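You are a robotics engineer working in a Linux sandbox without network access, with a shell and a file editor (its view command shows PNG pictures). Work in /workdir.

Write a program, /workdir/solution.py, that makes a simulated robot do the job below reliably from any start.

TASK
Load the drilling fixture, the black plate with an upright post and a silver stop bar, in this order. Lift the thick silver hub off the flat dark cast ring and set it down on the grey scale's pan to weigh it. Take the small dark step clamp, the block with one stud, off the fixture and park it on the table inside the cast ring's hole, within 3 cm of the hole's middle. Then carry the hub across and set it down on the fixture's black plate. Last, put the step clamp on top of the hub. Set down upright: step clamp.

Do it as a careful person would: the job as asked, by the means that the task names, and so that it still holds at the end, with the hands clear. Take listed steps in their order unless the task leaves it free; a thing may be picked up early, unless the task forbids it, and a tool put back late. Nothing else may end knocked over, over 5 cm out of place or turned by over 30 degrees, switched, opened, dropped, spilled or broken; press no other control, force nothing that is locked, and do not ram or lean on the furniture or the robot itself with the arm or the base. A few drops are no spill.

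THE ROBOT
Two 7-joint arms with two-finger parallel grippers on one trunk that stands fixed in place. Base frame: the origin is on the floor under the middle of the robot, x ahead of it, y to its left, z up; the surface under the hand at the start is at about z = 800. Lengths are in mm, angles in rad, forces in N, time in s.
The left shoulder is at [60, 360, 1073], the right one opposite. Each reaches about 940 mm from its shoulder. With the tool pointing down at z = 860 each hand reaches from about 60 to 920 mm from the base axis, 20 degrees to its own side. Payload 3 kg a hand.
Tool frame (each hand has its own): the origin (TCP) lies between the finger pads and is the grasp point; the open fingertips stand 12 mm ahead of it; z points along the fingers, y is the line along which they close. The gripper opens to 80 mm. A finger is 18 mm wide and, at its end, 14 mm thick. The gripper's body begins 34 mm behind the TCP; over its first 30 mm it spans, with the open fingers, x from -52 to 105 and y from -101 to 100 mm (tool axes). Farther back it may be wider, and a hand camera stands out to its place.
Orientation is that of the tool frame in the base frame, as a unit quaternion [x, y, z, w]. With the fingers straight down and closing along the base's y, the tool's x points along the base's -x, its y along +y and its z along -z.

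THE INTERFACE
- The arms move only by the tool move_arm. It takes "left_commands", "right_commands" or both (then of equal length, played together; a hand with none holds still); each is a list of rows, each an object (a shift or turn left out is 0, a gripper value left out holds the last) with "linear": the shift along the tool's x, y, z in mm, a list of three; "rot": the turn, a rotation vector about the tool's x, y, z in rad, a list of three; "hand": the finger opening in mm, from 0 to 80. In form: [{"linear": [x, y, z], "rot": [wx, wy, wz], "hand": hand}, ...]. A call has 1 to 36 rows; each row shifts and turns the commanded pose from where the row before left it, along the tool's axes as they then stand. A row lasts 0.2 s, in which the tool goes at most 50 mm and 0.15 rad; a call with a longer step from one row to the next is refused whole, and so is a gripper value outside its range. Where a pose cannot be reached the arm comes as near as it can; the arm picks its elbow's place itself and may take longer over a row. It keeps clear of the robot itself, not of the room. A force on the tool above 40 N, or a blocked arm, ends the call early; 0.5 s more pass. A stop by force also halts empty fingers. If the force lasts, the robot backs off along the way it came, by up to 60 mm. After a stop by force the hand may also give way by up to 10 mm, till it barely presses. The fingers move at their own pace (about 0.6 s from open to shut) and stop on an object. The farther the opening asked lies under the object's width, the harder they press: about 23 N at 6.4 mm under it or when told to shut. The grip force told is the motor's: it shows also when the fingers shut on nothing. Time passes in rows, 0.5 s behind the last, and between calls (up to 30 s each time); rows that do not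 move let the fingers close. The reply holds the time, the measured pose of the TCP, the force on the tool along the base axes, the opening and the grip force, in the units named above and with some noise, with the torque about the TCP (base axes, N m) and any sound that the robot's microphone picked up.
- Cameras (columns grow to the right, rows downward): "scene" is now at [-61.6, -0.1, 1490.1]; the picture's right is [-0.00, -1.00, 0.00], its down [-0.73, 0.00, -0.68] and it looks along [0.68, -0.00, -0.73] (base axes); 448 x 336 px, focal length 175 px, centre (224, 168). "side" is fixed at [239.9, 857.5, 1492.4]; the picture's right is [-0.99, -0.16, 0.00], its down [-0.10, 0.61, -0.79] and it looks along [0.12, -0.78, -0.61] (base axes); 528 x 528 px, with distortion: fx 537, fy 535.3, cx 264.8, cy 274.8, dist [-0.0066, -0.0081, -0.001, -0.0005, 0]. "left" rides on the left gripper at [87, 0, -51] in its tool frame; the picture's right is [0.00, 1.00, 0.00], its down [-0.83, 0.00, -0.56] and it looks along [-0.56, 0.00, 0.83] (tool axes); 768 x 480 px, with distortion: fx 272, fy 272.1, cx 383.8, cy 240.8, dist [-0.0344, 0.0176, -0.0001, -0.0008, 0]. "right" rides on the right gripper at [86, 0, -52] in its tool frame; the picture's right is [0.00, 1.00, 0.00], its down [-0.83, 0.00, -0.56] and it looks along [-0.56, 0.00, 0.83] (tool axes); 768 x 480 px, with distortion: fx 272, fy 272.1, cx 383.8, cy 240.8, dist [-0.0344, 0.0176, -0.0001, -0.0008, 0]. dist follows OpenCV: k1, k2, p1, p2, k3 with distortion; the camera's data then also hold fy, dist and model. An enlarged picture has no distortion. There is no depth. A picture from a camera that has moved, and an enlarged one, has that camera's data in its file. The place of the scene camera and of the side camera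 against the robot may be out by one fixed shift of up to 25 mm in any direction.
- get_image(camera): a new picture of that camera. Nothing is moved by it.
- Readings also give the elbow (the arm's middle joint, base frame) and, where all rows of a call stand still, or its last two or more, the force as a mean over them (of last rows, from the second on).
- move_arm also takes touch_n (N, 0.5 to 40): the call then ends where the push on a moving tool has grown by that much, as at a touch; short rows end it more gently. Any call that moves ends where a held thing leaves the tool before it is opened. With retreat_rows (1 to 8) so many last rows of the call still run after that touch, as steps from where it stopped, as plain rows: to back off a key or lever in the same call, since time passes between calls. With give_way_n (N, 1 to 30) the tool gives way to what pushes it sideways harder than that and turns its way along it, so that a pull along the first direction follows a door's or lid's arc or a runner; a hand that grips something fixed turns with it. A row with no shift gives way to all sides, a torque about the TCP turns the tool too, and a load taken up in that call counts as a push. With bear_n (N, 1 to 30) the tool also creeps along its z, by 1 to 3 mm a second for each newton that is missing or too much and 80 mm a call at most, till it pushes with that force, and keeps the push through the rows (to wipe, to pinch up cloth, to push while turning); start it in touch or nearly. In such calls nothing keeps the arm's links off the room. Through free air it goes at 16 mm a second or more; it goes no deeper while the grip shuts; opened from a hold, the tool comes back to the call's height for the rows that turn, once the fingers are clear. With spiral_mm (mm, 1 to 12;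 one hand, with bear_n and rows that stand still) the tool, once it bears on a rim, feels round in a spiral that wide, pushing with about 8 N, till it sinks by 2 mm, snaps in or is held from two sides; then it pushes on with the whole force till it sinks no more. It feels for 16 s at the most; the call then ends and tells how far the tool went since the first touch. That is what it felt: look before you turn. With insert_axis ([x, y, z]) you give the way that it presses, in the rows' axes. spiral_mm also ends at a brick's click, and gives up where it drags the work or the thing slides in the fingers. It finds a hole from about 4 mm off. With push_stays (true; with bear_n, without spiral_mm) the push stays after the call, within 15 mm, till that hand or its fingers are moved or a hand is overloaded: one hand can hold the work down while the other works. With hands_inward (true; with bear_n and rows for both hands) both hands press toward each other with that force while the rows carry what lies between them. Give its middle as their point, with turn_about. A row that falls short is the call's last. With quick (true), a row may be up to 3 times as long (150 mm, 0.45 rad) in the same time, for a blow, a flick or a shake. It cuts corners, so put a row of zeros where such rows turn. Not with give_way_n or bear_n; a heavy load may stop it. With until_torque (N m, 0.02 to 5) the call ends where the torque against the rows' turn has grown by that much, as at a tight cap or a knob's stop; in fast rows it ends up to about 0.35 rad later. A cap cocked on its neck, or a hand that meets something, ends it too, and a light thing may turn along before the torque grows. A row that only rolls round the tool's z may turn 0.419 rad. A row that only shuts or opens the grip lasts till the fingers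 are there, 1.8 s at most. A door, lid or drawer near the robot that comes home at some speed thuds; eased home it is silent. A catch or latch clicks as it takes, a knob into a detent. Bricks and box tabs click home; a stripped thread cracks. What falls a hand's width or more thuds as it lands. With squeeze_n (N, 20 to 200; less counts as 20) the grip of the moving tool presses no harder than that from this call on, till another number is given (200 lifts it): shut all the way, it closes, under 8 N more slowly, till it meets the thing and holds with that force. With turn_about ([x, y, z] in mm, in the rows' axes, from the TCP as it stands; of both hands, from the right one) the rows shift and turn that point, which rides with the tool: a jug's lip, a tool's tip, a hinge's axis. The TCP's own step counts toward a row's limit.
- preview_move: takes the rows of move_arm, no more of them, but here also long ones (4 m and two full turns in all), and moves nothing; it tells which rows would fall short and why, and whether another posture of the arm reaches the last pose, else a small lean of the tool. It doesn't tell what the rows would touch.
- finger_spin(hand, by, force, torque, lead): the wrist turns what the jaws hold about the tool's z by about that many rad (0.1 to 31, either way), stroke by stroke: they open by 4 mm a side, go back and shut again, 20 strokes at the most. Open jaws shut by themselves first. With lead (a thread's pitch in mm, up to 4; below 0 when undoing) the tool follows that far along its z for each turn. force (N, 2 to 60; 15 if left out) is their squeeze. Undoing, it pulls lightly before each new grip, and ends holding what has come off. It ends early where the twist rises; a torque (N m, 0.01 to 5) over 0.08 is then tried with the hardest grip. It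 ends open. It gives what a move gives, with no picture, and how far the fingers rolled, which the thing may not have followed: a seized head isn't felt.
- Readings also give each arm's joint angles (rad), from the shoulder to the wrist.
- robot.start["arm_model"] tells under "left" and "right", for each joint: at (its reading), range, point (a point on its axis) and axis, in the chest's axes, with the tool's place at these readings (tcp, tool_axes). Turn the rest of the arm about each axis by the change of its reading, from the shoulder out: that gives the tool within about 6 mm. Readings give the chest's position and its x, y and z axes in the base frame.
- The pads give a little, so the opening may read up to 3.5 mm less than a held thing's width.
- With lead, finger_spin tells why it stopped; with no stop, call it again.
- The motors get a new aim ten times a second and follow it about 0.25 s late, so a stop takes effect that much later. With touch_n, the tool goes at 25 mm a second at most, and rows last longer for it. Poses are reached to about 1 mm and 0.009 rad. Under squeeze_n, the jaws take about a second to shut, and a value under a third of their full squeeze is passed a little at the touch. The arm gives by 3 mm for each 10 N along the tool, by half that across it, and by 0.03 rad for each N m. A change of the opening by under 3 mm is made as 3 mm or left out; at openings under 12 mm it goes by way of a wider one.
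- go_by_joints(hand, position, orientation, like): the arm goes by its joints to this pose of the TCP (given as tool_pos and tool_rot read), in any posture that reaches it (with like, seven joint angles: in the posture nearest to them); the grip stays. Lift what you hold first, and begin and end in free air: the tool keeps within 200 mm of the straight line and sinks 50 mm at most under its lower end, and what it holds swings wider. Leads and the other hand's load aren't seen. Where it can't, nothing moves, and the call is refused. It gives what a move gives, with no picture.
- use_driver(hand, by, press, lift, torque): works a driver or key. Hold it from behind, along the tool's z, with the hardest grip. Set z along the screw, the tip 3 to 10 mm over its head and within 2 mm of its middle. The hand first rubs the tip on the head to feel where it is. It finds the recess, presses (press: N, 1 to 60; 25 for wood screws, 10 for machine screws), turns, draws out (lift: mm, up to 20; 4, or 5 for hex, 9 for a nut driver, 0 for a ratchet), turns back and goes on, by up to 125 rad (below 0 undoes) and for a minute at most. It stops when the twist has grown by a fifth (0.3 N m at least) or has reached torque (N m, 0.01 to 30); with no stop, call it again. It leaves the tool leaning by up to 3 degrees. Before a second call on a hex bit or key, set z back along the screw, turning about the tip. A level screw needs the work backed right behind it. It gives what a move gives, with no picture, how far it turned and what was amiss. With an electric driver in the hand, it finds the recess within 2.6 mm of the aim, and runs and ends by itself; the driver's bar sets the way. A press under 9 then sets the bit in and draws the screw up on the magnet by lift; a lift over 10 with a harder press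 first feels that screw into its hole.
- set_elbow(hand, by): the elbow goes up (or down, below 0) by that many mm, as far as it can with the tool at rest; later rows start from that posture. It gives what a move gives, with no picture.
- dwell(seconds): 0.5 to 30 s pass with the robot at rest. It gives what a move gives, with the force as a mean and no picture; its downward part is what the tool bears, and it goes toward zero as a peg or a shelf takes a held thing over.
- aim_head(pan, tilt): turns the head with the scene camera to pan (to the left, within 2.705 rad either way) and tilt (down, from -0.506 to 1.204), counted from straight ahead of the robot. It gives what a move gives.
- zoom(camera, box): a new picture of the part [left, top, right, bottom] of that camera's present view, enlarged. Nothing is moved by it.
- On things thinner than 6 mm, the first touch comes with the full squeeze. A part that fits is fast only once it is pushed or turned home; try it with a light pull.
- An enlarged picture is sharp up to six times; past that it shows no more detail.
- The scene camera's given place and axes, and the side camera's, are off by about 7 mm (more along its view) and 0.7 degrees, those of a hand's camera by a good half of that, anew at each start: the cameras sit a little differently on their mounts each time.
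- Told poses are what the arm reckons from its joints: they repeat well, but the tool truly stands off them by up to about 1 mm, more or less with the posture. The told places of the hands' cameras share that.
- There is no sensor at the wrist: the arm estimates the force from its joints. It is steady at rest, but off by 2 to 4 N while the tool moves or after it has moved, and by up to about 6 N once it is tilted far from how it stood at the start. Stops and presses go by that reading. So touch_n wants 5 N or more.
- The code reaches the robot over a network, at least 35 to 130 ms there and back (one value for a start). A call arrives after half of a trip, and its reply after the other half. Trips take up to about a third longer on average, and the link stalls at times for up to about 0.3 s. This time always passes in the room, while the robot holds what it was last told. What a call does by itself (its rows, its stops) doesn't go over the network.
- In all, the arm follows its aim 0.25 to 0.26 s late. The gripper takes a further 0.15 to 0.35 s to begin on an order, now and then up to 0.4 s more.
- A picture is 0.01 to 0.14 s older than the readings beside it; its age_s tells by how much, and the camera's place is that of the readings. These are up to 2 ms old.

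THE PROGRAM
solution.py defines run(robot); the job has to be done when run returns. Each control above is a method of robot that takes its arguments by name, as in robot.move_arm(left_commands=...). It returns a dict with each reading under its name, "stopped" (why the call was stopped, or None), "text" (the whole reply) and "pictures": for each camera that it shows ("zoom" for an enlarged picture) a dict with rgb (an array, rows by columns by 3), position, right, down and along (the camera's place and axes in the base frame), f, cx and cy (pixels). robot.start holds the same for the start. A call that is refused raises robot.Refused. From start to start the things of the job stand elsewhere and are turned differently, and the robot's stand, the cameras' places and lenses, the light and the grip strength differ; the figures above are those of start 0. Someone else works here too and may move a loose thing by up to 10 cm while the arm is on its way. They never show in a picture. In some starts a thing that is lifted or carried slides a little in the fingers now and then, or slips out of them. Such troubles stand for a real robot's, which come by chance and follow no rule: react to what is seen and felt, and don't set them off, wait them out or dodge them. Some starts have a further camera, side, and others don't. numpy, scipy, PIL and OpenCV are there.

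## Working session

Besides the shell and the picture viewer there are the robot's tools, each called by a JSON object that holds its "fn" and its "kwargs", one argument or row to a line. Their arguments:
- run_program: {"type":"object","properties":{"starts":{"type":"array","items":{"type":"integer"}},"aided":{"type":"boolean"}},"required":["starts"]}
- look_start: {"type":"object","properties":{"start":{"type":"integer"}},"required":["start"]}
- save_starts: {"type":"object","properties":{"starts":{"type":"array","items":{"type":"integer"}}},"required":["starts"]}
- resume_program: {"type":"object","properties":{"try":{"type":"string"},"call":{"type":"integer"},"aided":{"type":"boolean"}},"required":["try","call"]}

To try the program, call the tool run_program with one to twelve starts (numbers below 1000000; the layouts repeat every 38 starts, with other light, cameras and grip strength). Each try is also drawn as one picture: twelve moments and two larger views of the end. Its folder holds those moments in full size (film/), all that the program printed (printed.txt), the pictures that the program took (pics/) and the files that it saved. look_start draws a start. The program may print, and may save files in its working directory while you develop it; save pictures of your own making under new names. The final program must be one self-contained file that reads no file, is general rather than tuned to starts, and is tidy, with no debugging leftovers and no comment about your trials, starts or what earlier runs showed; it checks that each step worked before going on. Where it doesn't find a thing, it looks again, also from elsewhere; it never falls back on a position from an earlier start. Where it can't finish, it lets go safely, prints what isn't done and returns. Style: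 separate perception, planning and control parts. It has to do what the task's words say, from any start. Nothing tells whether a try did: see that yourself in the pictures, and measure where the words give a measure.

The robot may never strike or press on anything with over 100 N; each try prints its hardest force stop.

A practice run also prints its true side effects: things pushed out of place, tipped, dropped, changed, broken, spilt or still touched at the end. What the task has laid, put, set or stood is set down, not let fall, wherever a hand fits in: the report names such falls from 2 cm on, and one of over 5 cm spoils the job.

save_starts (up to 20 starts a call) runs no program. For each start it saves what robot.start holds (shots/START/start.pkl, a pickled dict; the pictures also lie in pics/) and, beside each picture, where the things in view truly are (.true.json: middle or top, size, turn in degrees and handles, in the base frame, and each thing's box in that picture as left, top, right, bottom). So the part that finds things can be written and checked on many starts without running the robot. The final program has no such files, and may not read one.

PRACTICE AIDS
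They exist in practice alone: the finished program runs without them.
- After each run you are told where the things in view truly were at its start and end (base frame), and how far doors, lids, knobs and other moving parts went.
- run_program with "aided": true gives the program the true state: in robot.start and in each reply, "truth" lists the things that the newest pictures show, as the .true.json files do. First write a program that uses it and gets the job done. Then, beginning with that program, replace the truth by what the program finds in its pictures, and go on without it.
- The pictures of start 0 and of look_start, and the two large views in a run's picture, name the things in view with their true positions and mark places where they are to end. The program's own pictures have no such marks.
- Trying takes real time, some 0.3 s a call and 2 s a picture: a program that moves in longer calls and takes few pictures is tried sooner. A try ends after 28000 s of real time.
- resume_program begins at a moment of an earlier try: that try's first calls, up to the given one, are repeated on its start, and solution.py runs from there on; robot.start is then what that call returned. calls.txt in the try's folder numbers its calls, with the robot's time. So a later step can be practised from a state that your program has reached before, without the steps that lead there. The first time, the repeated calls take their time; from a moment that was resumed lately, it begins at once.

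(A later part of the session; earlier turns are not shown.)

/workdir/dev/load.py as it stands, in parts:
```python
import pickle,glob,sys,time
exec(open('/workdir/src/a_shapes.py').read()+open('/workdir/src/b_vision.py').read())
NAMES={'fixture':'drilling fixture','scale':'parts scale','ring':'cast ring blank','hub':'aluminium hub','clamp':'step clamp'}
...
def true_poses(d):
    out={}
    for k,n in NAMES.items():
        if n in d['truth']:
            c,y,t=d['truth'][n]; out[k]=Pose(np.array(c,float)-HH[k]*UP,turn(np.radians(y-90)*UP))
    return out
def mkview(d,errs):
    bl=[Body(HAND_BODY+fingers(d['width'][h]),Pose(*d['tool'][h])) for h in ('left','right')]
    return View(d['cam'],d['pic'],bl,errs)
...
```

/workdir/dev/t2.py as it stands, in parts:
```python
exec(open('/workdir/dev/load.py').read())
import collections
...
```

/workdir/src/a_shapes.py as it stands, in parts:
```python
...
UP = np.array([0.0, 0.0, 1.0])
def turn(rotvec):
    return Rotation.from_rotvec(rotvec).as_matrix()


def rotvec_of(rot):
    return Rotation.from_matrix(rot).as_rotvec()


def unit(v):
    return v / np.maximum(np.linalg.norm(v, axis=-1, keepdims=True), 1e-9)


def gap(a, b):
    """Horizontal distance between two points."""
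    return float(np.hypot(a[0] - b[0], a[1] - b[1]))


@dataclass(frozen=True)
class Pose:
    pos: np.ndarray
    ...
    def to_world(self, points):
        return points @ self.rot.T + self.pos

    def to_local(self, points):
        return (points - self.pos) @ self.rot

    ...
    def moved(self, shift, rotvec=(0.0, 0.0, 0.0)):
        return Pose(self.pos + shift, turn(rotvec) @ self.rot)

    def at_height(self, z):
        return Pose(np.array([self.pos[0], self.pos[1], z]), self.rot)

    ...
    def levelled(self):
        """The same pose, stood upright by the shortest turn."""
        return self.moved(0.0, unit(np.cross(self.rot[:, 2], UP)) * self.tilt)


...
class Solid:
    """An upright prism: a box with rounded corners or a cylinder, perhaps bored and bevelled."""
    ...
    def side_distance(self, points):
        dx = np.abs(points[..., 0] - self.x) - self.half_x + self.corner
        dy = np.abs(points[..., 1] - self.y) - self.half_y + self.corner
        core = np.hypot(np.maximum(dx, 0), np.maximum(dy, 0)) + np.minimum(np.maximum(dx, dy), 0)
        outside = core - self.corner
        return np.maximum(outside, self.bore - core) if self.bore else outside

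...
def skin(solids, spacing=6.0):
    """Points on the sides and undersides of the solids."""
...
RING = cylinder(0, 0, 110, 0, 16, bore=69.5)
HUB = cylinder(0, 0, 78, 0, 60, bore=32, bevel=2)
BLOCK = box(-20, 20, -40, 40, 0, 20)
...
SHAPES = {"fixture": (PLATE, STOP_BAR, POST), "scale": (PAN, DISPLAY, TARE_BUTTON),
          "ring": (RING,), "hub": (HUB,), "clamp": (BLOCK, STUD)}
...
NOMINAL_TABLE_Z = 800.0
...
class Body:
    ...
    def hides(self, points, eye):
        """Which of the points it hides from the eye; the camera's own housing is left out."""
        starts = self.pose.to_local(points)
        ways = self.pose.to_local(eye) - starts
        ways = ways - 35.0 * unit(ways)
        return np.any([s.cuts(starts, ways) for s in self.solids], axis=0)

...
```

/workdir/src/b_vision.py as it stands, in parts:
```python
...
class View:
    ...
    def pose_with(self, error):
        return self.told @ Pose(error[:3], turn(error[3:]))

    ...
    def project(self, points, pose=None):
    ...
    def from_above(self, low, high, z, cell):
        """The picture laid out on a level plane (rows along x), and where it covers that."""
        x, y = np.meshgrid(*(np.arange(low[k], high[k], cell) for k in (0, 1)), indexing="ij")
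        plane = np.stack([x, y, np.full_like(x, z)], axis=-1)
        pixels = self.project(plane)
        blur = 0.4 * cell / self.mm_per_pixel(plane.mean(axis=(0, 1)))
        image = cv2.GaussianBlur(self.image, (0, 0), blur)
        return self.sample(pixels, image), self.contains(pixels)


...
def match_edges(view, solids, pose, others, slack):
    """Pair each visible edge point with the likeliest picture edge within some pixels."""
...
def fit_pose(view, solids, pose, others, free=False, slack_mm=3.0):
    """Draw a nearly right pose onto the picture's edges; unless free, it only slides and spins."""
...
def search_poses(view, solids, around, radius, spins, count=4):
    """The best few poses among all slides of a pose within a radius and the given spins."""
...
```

View /workdir/m1.png

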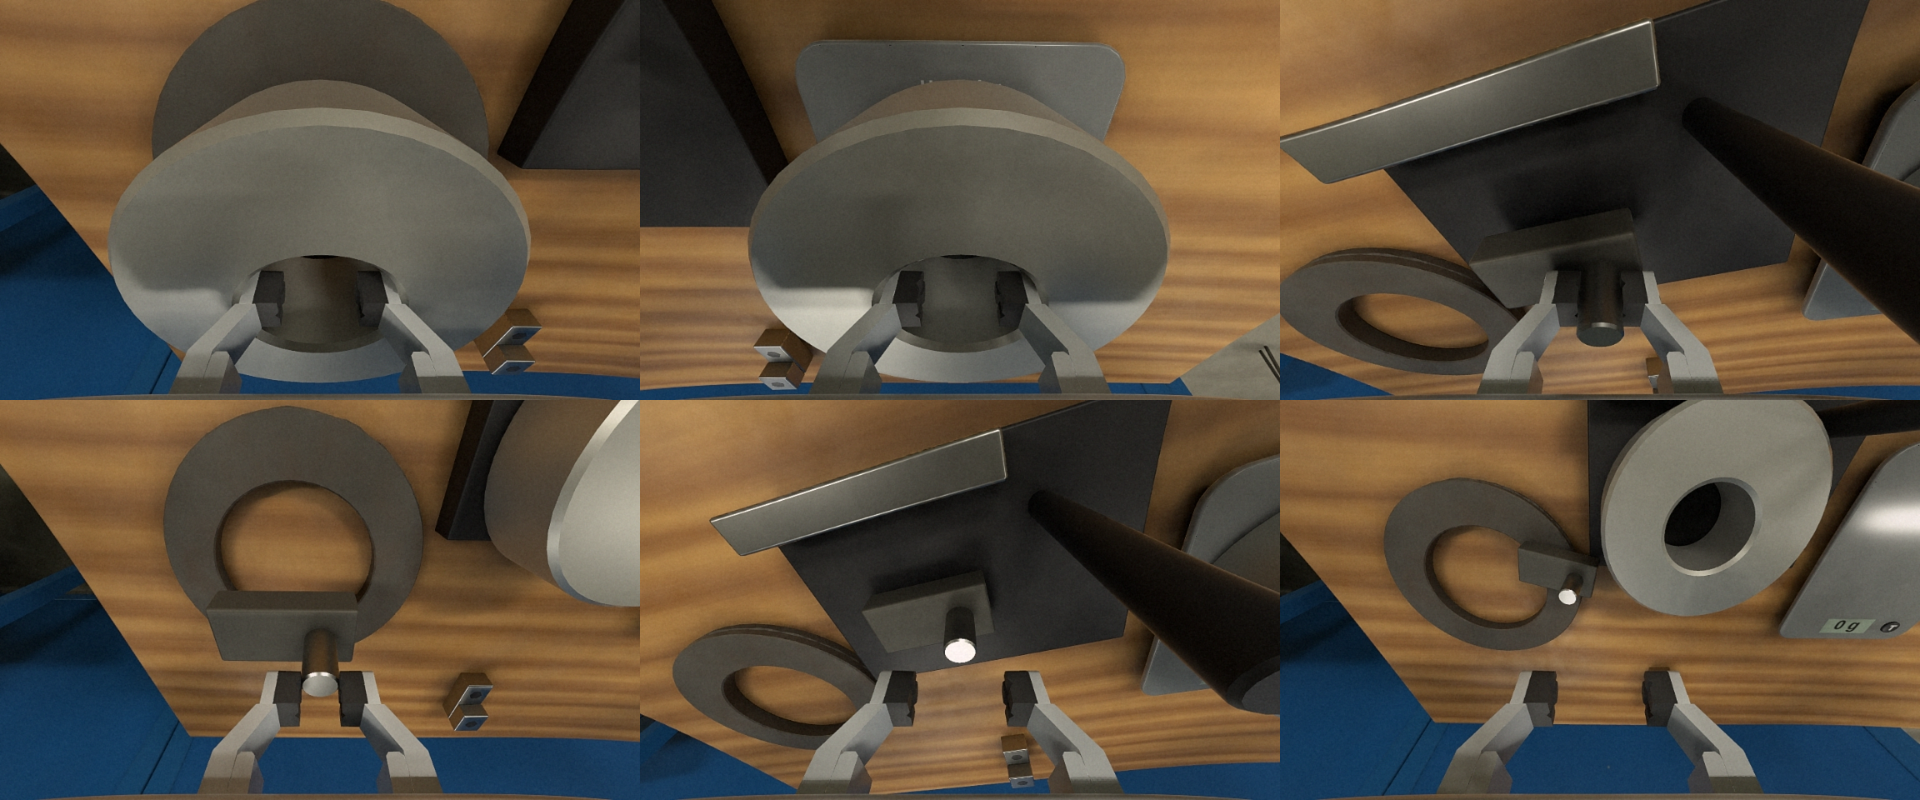

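```bash
cd /workdir && sed -i 's/bore=32, bevel=2/bore=32, bevel=3/' src/a_shapes.py && cat > src/c_world.py <<'EOF'
# =============================================================================================
# Perception: where things are
# =============================================================================================

SURE_MATCH, LEAST_MATCH, LEAST_SHOWN = 0.78, 0.6, 0.25
CARRIED = ("hub", "clamp")
TIPPED = [Pose(20 * UP, turn([0, s * np.pi / 2, 0])) for s in (1, -1)] + [
    Pose(40 * UP, turn([s * np.pi / 2, 0, 0])) for s in (1, -1)]
CLUTTER_HEIGHT = 60.0                 # assumed for whatever else stands on the table


class World:
    """What is known of the table and its things, and of how the cameras truly sit."""

    def __init__(self):
        self.mount_errors = {camera: np.zeros(6) for camera in ("left", "right", "scene")}
        self.table_z = NOMINAL_TABLE_Z
        self.table_corners = None
        self.poses = {}
        self.clutter = []

    def things(self, without=None):
        return [Body(SHAPES[name], pose) for name, pose in self.poses.items() if name != without]

    def obstacles(self, without=None):
        return self.things(without) + self.clutter

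    def top(self):
        return max([self.table_z] + [body.points()[:, 2].max() for body in self.obstacles()])

    def ground(self, points, without, margin=0.0):
        """Height of the highest top under each point, with everything wider by a margin."""
        heights = np.full(points.shape[:-1], self.table_z)
        for body in self.obstacles(without):
            local = body.pose.to_local(points)
            for solid in body.solids:
                under = solid.side_distance(local) < margin
                heights[under] = np.maximum(heights[under], body.pose.pos[2] + solid.z1)
        return heights

    def rest_height(self, name, pose):
        return float(self.ground(pose.to_world(skin(SHAPES[name][:1])), name, -3.0).max())

    def levels(self, name):
        """The heights at which a thing can stand."""
        if name not in CARRIED:
            return [self.table_z]
        return [self.table_z] + [b.pose.pos[2] + b.solids[0].z1 for b in self.things(name)]

    def inside_table(self, points):
        """How far each point lies inside the table's edge."""
        sides = unit(np.roll(self.table_corners, -1, axis=0) - self.table_corners)
        inward = sides[:, ::-1] * [-1, 1]
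        return (points[..., :2] @ inward.T - (self.table_corners * inward).sum(axis=1)).min(axis=-1)


def is_found(fit):
    return fit.match >= LEAST_MATCH and fit.shown >= LEAST_SHOWN


def best_fit(world, view, name, starts, radius, most_spin=np.pi, free=False, count=3):
    solids, others = SHAPES[name], world.things(name)
    spins = np.arange(-most_spin, most_spin + 0.01, 0.1) if not solids[0].is_round else [0.0]
    fits = [fit_pose(view, solids, guess, others, free) for start in starts
            for guess in search_poses(view, solids, start, radius, spins, count)]
    return max(fits, key=lambda fit: fit.evidence)


def settle(world, view, name, fit):
    """Stand a fit upright on what carries it, unless the picture speaks against that."""
    eye, upright = view.pose.pos, fit.pose.levelled()
    options = [replace(fit, match=fit.match - 0.08)]
    for z in world.levels(name) if fit.pose.tilt < 0.5 else []:
        pose = Pose(eye + (upright.pos - eye) * (z - eye[2]) / (upright.pos[2] - eye[2]),
                    upright.rot)
        if abs(world.rest_height(name, pose) - z) < 3:
            options.append(fit_pose(view, SHAPES[name], pose, world.things(name)))
    return max(options, key=lambda option: option.evidence)


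def locate(world, view, name, radius):
    """The pose of a thing within a radius of its last known place, or None."""
    last, free = world.poses[name], name in CARRIED
    rounds = [([last], 12.0, 0.2),
              ([last.levelled().at_height(z) for z in world.levels(name)], radius, np.pi)]
    if name == "clamp":
        rounds.append(([Pose(last.pos).at_height(world.table_z + 12) @ p for p in TIPPED],
                       radius, np.pi))
    fits = []
    for starts, reach, most_spin in rounds:
        fits.append(best_fit(world, view, name, starts, reach, most_spin, free))
        fit = max(fits, key=lambda fit: fit.evidence)
        if fit.match >= SURE_MATCH and is_found(fit):
            break
    if not is_found(fit):
        return None
    return (settle(world, view, name, fit) if free else fit).pose


def is_gone(world, view, name):
    """Whether the view shows the thing's last known place, and the thing is not there."""
    pose = world.poses[name]
    fit = fit_pose(view, SHAPES[name], pose, world.things(name))
    return fit.shown >= LEAST_SHOWN and (fit.match < LEAST_MATCH or gap(fit.pose.pos, pose.pos) > 5)


def locate_held(world, view, name, expected):
    """The pose of a thing in the fingers, where it may have slid down, or None."""
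    solids, others = SHAPES[name], world.things(name)
    guesses = [match_edges(view, solids, expected.moved(-drop * UP), others, 3.0)
               for drop in np.arange(0.0, 30.0, 2.0)]
    likeliest = max(guesses, key=lambda fit: fit.evidence)
    fit = max((fit_pose(view, solids, guess.pose, others, free=True, slack_mm=slack)
               for guess, slack in ((likeliest, 1.5), (guesses[0], 3.0))),
              key=lambda fit: fit.evidence)
    return fit.pose if is_found(fit) else None


def discover(world, view, around, radius):
    """Look all over a view for those of the large things that are not yet known."""
    for name, z in (("fixture", 0.0), ("scale", 0.0), ("hub", RING.z1), ("ring", 0.0)):
        if name in world.poses or (name == "ring" and "hub" not in world.poses):
            continue
        middle, reach = (world.poses["hub"].pos, 60.0) if name == "ring" else (around, radius)
        start = Pose(middle).at_height(world.table_z + z)
        rough = best_fit(world, view, name, [start], reach, count=6)
        fit = fit_pose(view, SHAPES[name], rough.pose, world.things(name), free=True)
        if is_found(fit) and fit.shown > 0.4 and fit.pose.tilt < 0.15:
            world.poses[name] = rough.pose


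def calibrate(world, views):
    """Find how the cameras truly sit, with the things' poses, from what several views share."""
    sightings = [(view, name, best_fit(world, view, name, [pose], 60.0, 0.1, free=True, count=1))
                 for view in views for name, pose in world.poses.items()]
    for slack in (3.0, 1.5, 1.2):
        adjust(world, [s for s in sightings if is_found(s[2]) and s[2].shown > 0.35])
        sightings = [(view, name, match_edges(view, SHAPES[name], world.poses[name],
                                              world.things(name), slack))
                     for view, name, _ in sightings]
    return {view.camera for view, _, fit in sightings if is_found(fit)}


def adjust(world, sightings):
    """Least squares over the mounts, the things' places and the table's height."""
    cameras, poses = list(world.mount_errors), dict(world.poses)
    spread = np.array([[15.0] * 3 + [0.01] * 3 if camera == "scene" else [2.7] * 3 + [0.006] * 3
                       for camera in cameras])

    def unpack(x):
        errors = dict(zip(cameras, x[1:19].reshape(3, 6) * spread))
        rise = NOMINAL_TABLE_Z + 2.0 * x[0] - world.table_z
        moves = x[19:].reshape(-1, 3) * [50.0, 50.0, 0.1]
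        return errors, rise, {name: pose.moved([dx, dy, rise], spin * UP)
                              for (name, pose), (dx, dy, spin) in zip(poses.items(), moves)}

    def residuals(x):
        errors, _, placed = unpack(x)
        parts = [x]
        for view, name, fit in sightings:
            pixels = view.project(placed[name].to_world(fit.points),
                                  view.pose_with(errors[view.camera]))
            misses = (pixels * fit.normals).sum(axis=1) - fit.offsets
            parts.append(misses * np.sqrt(fit.weights * 20 / len(misses)))
        return np.concatenate(parts)

    start = np.zeros(19 + 3 * len(poses))
    start[1:19] = (np.array([world.mount_errors[camera] for camera in cameras]) / spread).ravel()
    errors, rise, placed = unpack(least_squares(residuals, start, loss="soft_l1", max_nfev=12).x)
    world.mount_errors.update(errors)
    world.poses.update(placed)
    world.table_z += rise


def map_table(world, view):
    """Find the table's edge by its colour, and whatever else stands on it."""
    cell = 4.0
    middle = np.mean([pose.pos for pose in world.poses.values()], axis=0)[:2]
    low, high = middle - 800, middle + 800
    image, covered = view.from_above(low, high, world.table_z, cell)
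    points = level_grid(low, high, world.table_z, cell)
    hidden = np.zeros(covered.shape, bool)
    hidden[covered] = np.any([body.hides(points[covered], view.pose.pos)
                              for body in world.things() + view.blockers], axis=0)
    bare = covered & ~ndimage.binary_dilation(hidden, iterations=3)
    near = np.linalg.norm(points[..., :2] - middle, axis=-1) < 250
    offset = image - np.median(image[bare & near], axis=0)
    brightness = offset.mean(axis=-1)
    tint = np.linalg.norm(offset - brightness[..., None], axis=-1)
    top = bare & (tint < 0.3) & (brightness > -0.6)
    patches, _ = ndimage.label(ndimage.binary_opening(top, iterations=2))
    table = patches == np.bincount(patches[near & (patches > 0)]).argmax()
    world.table_corners = cv2.convexHull(points[table][:, :2].astype(np.float32))[:, 0]
    strange = ndimage.binary_opening(bare & ~top & (world.inside_table(points) > 15))
    patches, count = ndimage.label(ndimage.binary_closing(strange, iterations=3))
    world.clutter = []
    for patch in (points[patches == k + 1][:, :2].astype(np.float32) for k in range(count)):
        (x, y), (length, width), angle = cv2.minAreaRect(patch)
        if min(length, width) > 12:
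            block = Solid(0, 0, length / 2 + 8, width / 2 + 8, 0, CLUTTER_HEIGHT)
            world.clutter.append(Body((block,), Pose(np.array([x, y, world.table_z]),
                                                     turn(np.radians(angle) * UP))))


EOF
python - <<'EOF'
import re
p='/workdir/src/b_vision.py'; s=open(p).read()
s=s.replace('''        x, y = np.meshgrid(*(np.arange(low[k], high[k], cell) for k in (0, 1)), indexing="ij")
        plane = np.stack([x, y, np.full_like(x, z)], axis=-1)
''','''        plane = level_grid(low, high, z, cell)
''').replace('"""The picture laid out on a level plane (rows along x), and where it covers that."""','"""The picture laid out on a level grid, and where it covers that."""')
open(p,'w').write(s)
p='/workdir/src/a_shapes.py'; s=open(p).read()
s=s.replace('''@dataclass(frozen=True)
class Pose:''','''def level_grid(low, high, z, cell):
    """Points on a level plane; the rows run along x."""
    x, y = np.meshgrid(*(np.arange(low[k], high[k], cell) for k in (0, 1)), indexing="ij")
    return np.stack([x, y, np.full(x.shape, z)], axis=-1)


@dataclass(frozen=True)
class Pose:''')
open(p,'w').write(s)
p='/workdir/dev/load.py'; s=open(p).read()
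s=s.replace("exec(open('/workdir/src/a_shapes.py').read()+open('/workdir/src/b_vision.py').read())","exec(''.join(open(f).read() for f in sorted(glob.glob('/workdir/src/*.py'))))")
open(p,'w').write(s)
EOF
cat > dev/t4.py <<'EOF'
exec(open('/workdir/dev/load.py').read())
np.set_printoptions(precision=1,suppress=True,linewidth=200)
def err(k,p,T): 
    e=p.pos-T[k].pos; r=np.degrees(rotvec_of(p.rot@T[k].rot.T))
    return '%s%s%s'%(k[:3],e,'' if k in('hub','ring') else '%.1f'%r[2])
for run in sys.argv[1:]:
    D=pickle.load(open(run+'/data.pkl','rb')); w=World()
    t=time.time()
    head=mkview([d for d in D if d['tag']=='all'][0],w.mount_errors); T=true_poses([d for d in D if d['tag']=='all'][0])
    discover(w,head,np.array([560.,0,800]),520)
    print(run,'%.1fs'%(time.time()-t),' '.join(err(k,p,T) for k,p in w.poses.items()))
    t=time.time()
    cams=calibrate(w,[head]+[mkview(d,w.mount_errors) for d in D if d['tag']=='cal'])
    print('   cal %.1fs'%(time.time()-t),' '.join(err(k,p,T) for k,p in w.poses.items()),cams)
    w.poses['clamp']=T['clamp']
    t=time.time(); map_table(w,head)
    print('   map %.1fs'%(time.time()-t),w.table_corners.min(0),w.table_corners.max(0),[(b.pose.pos[:2]-T['fixture'].pos[:2],round(b.solids[0].half_x),round(b.solids[0].half_y)) for b in w.clutter],w.inside_table(T['fixture'].pos))
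    pickle.dump((w.mount_errors,w.table_z,{k:(p.pos,p.rot) for k,p in w.poses.items()}),open(run+'/cal.pkl','wb'))
EOF
export OMP_NUM_THREADS=1; (python dev/t4.py runs/010* > /tmp/a.txt 2>&1 &  python dev/t4.py runs/007* runs/006* > /tmp/b.txt 2>&1; wait); cat /tmp/a.txt /tmp/b.txt
```

```text
runs/010_start12 10.8s fix[-26.3   5.1   0. ]-0.6 sca[-25.8   2.2   0. ]-0.7 hub[-33.3   8.4   0. ] rin[-30.8   8.5   0. ]
   cal 6.4s fix[ 0.2 -0.  -1.6]0.3 sca[-0.5  0.8 -1.6]0.4 hub[ 0.8 -0.  -1.6] rin[ 0.6 -0.6 -1.6] {'left', 'scene'}
   map 1.0s [ 328.2 -351. ] [944.2 605. ] [(array([340.3,   9.5]), 71, 25)] 161.78872680664062
runs/010_start13 11.1s fix[-7.4  1.   0. ]-0.1 sca[-7.2 -0.   0. ]0.0 hub[-7.7  0.1  0. ] rin[-7.9  0.4  0. ]
   cal 7.5s fix[0.5 0.1 0. ]0.0 sca[ 1.  -1.8  0. ]0.4 hub[-0.2 -1.2  0. ] rin[-0.7 -0.6  0. ] {'right', 'scene'}
   map 1.2s [ 282.1 -500.7] [902.1 531.3] [(array([338.1,  -3.7]), 24, 68)] 157.88473510742188
runs/010_start14 11.4s fix[19.5  8.5  0. ]0.4 sca[17.2  7.3  0. ]0.3 hub[18.7 12.6  0. ] rin[19.8 11.9  0. ]
   cal 7.4s fix[0.3 0.6 1.3]0.5 sca[-0.7  0.6  1.3]0.3 hub[0.9 0.1 1.3] rin[0.6 0.6 1.3] {'right', 'scene'}
   map 1.1s [ 324.2 -447.6] [944.2 528.4] [(array([338. ,  -1.2]), 24, 72)] 165.76666259765625
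runs/010_start15 10.6s fix[-21.3   9.9   0. ]-0.9 sca[-22.1   4.5   0. ]-0.9 hub[-27.8  12.4   0. ] rin[-26.   11.4   0. ]
   cal 7.3s fix[ 0.9  0.6 -0.9]-0.4 sca[ 3.1  0.  -0.9]-0.6 hub[-1.8 -1.6 -0.9] rin[-2.2 -1.  -0.9] {'right', 'scene'}
   map 1.1s [ 278.  -449.4] [902.  586.6] [(array([338. ,  -4.4]), 24, 68)] 160.08121710121668
runs/010_start16 10.5s fix[-23.6   6.7   0. ]-0.5 sca[-23.    4.3   0. ]-0.8 hub[-28.    5.7   0. ] rin[-27.8   5.2   0. ]
   cal 7.6s fix[ 0.4  0.2 -1.1]-0.2 sca[ 1.7 -0.7 -1.1]-0.4 hub[-1.4 -1.5 -1.1] rin[-1.8 -1.  -1.1] {'right', 'scene'}
   map 1.3s [ 273.8 -501.6] [897.8 390.4] [(array([337.7,  -8. ]), 23, 69)] 162.32261175251995
runs/010_start17 10.5s fix[29.2  2.4  0. ]-0.3 sca[28.3  0.4  0. ]-0.4 hub[28.3  1.2  0. ] rin[27.8  1.3  0. ]
   cal 7.2s fix[ 0.8  0.6 -0.1]-0.3 sca[ 2.3 -0.  -0.1]-0.4 hub[-1.1 -1.2 -0.1] rin[-1.5 -0.5 -0.1] {'right', 'scene'}
   map 1.3s [ 370.1 -450.2] [1002.1  601.8] [(array([344.1,  -2.2]), 22, 70)] 168.00299162412784
runs/010_start18 11.1s fix[ 4.6 15.2  0. ]0.8 sca[-0.2 14.3  0. ]0.3 hub[-0.1 20.2  0. ] rin[ 2.4 19.1  0. ]
   cal 7.5s fix[-0.4  1.1 -0.2]0.3 sca[-1.   1.6 -0.2]0.1 hub[-0.2  0.4 -0.2] rin[-0.5  1.2 -0.2] {'right', 'scene'}
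   map 1.4s [ 365.6 -500.1] [993.6 399.9] [(array([339.9,  -2.3]), 25, 71)] 174.42462158203125
runs/010_start2 10.8s fix[-1.2 20.5  0. ]0.5 sca[-2.3 25.6  0. ]0.6 hub[ 4.4 14.6  0. ] rin[ 1.6 15.3  0. ]
   cal 7.9s fix[-0.2  0.1  0.7]0.4 sca[-0.8  1.   0.7]0.3 hub[ 0.1 -0.6  0.7] rin[-0.2  0.   0.7] {'right', 'scene'}
   map 1.2s [ 299.8 -548.9] [943.8 403.1] [(array([337.7,  -3.1]), 24, 73)] 184.8973109275048
Traceback (most recent call last):
  File "/workdir/dev/t4.py", line 11, in <module>
    print(run,'%.1fs'%(time.time()-t),' '.join(err(k,p,T) for k,p in w.poses.items()))
                                      ~~~~~~~~^^^^^^^^^^^^^^^^^^^^^^^^^^^^^^^^^^^^^^^
  File "/workdir/dev/t4.py", line 11, in <genexpr>
    print(run,'%.1fs'%(time.time()-t),' '.join(err(k,p,T) for k,p in w.poses.items()))
                                               ~~~^^^^^^^
  File "/workdir/dev/t4.py", line 4, in err
    e=p.pos-T[k].pos; r=np.degrees(rotvec_of(p.rot@T[k].rot.T))
            ~^^^
KeyError: 'ring'
runs/007_start1 12.7s fix[-16.7  -7.4   0. ]-0.2 sca[-16.8  -7.7   0. ]-0.4 hub[-15.5 -12.7   0. ] rin[-17.3 -12.4   0. ]
   cal 7.5s fix[ 0.8  0.2 -0. ]0.1 sca[ 1. -1. -0.]0.3 hub[ 0.  -0.9 -0. ] rin[-0.5 -0.5 -0. ] {'scene', 'right'}
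   map 1.2s [ 320.3 -449.5] [948.3 466.5] [(array([352.3,  -8.5]), 24, 58)] 168.64040374797412
runs/007_start10 10.3s fix[ -6.4 -17.1   0. ]-0.0 sca[ -7.3 -18.6   0. ]-0.4 hub[ -6.4 -18.5   0. ] rin[ -7.3 -18.7   0. ]
   cal 7.6s fix[ 1.3  0.  -3.5]0.1 sca[ 1.7  0.  -3.5]0.0 hub[ 0.5 -1.9 -3.5] rin[ 0.3 -1.2 -3.5] {'scene', 'left'}
   map 1.1s [ 278.8 -341.6] [894.8 602.4] [(array([339. ,   5.4]), 68, 25)] 161.24972534179688
runs/007_start11 11.3s fix[-6.3 18.9  0. ]-0.6 sca[-3.1 21.4  0. ]-0.5 hub[-8.  16.8  0. ] rin[-9.1 17.1  0. ]
   cal 7.2s fix[ 1.2 -0.3 -1.3]-0.3 sca[ 2.9 -0.9 -1.3]-0.3 hub[-1.  -2.6 -1.3] rin[-1.3 -2.2 -1.3] {'scene', 'left'}
   map 1.2s [ 278.4 -480.2] [898.4 551.8] [(array([338.5,   0.7]), 72, 25)] 159.72575951473573
runs/007_start2 10.9s fix[-1.3 21.1  0. ]0.8 sca[-2.3 25.3  0. ]0.6 hub[ 4.5 14.5  0. ] rin[ 1.7 15.3  0. ]
   cal 7.1s fix[-0.4  0.   0.3]0.4 sca[-1.1  0.9  0.3]0.3 hub[-0.  -0.7  0.3] rin[-0.5 -0.   0.3] {'scene', 'right'}
   map 1.1s [ 299.6 -549. ] [943.6 407. ] [(array([337.6,  -4. ]), 24, 68)] 187.33888325595774
runs/007_start4 10.2s fix[ -4.8 -12.5   0. ]0.1 sca[-5.5 -9.3  0. ]0.1 hub[ -3.1 -15.4   0. ] rin[ -4.5 -14.6   0. ]
   cal 7.4s fix[ 0.6  0.7 -0.3]0.6 sca[-1.1  1.7 -0.3]0.4 hub[ 2.   0.5 -0.3] rin[ 1.   2.1 -0.3] {'scene', 'right'}
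   map 1.1s [ 282.5 -546. ] [894.5 374. ] [(array([336.5,  -3.5]), 25, 71)] 157.4853515625
runs/007_start6 9.9s fix[-0.7 15.9  0. ]0.4 sca[-4.4 13.7  0. ]0.1 hub[-1.2 18.7  0. ] rin[-0.3 18.2  0. ]
   cal 6.2s fix[-0.1 -0.3 -0.8]0.4 sca[-1.4  0.4 -0.8]0.3 hub[ 1.  -1.1 -0.8] rin[ 0.6 -0.7 -0.8] {'scene', 'left'}
   map 1.1s [ 278.  -389.3] [894.  554.7] [(array([348. ,   9.5]), 59, 25)] 161.9735107421875
runs/007_start8 11.0s fix[ 8.4 -9.4  0. ]-0.2 sca[ 9.1 -8.   0. ]-0.2 hub[ 6.1 -9.9  0. ] rin[ 5.7 -9.7  0. ]
   cal 7.9s fix[0.1 2.  0.8]0.4 sca[-0.7  2.8  0.8]0.4 hub[0.6 1.5 0.8] rin[0.2 2.4 0.8] {'scene', 'right'}
   map 1.6s [ 324.  -542.3] [944.  509.7] [(array([340. ,   3.7]), 22, 70)] 165.96426391601562
runs/007_start9 10.7s fix[-23.4  19.4   0. ]-0.2 sca[-25.3  19.2   0. ]-0.3 hub[-27.3  21.9   0. ] rin[-26.1  21.6   0. ]
   cal 7.5s fix[ 0.2 -0.4 -1.5]0.2 sca[ 0.1  0.1 -1.5]0.1 hub[ 0.3 -2.  -1.5] rin[-0.1 -1.3 -1.5] {'scene', 'left'}
   map 1.6s [ 278.1 -519.7] [894.1 504.3] [(array([336.1,   3.3]), 24, 70)] 161.36763130195885
runs/006_start0 8.8s fix[ 3.6 16.7  0. ]-0.2 sca[ 2.9 14.3  0. ]-0.2 hub[-0.8 22.6  0. ] rin[ 1.6 21.6  0. ]
   cal 8.2s fix[-0.6  1.3  0.6]-0.0 sca[-0.2  1.4  0.6]-0.0 hub[-1.1  0.2  0.6] rin[-1.5  0.8  0.6] {'scene', 'right'}
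   map 1.4s [ 279.3 -544.3] [895.3 503.7] [(array([345.3,  -1.3]), 22, 56)] 118.6844482421875
runs/006_start3 11.1s fix[-27.3  -7.2   0. ]-0.0 sca[-30.2 -10.    0. ]-0.3 hub[-29.2  -6.4   0. ] rin[-29.2  -7.    0. ]
   cal 6.8s fix[-0.4 -0.  -0.9]0.1 sca[-0.2  0.  -0.9]0.0 hub[-0.8 -1.7 -0.9] rin[-1.3 -1.2 -0.9] {'scene', 'left'}
   map 1.1s [ 323.5 -495.6] [943.5 552.4] [(array([349.4,   1.9]), 60, 25)] 165.73590403458286
Traceback (most recent call last):
  File "/workdir/dev/t4.py", line 11, in <module>
    print(run,'%.1fs'%(time.time()-t),' '.join(err(k,p,T) for k,p in w.poses.items()))
                                      ~~~~~~~~^^^^^^^^^^^^^^^^^^^^^^^^^^^^^^^^^^^^^^^
  File "/workdir/dev/t4.py", line 11, in <genexpr>
    print(run,'%.1fs'%(time.time()-t),' '.join(err(k,p,T) for k,p in w.poses.items()))
                                               ~~~^^^^^^^
  File "/workdir/dev/t4.py", line 4, in err
    e=p.pos-T[k].pos; r=np.degrees(rotvec_of(p.rot@T[k].rot.T))
            ~^^^
KeyError: 'ring'
```

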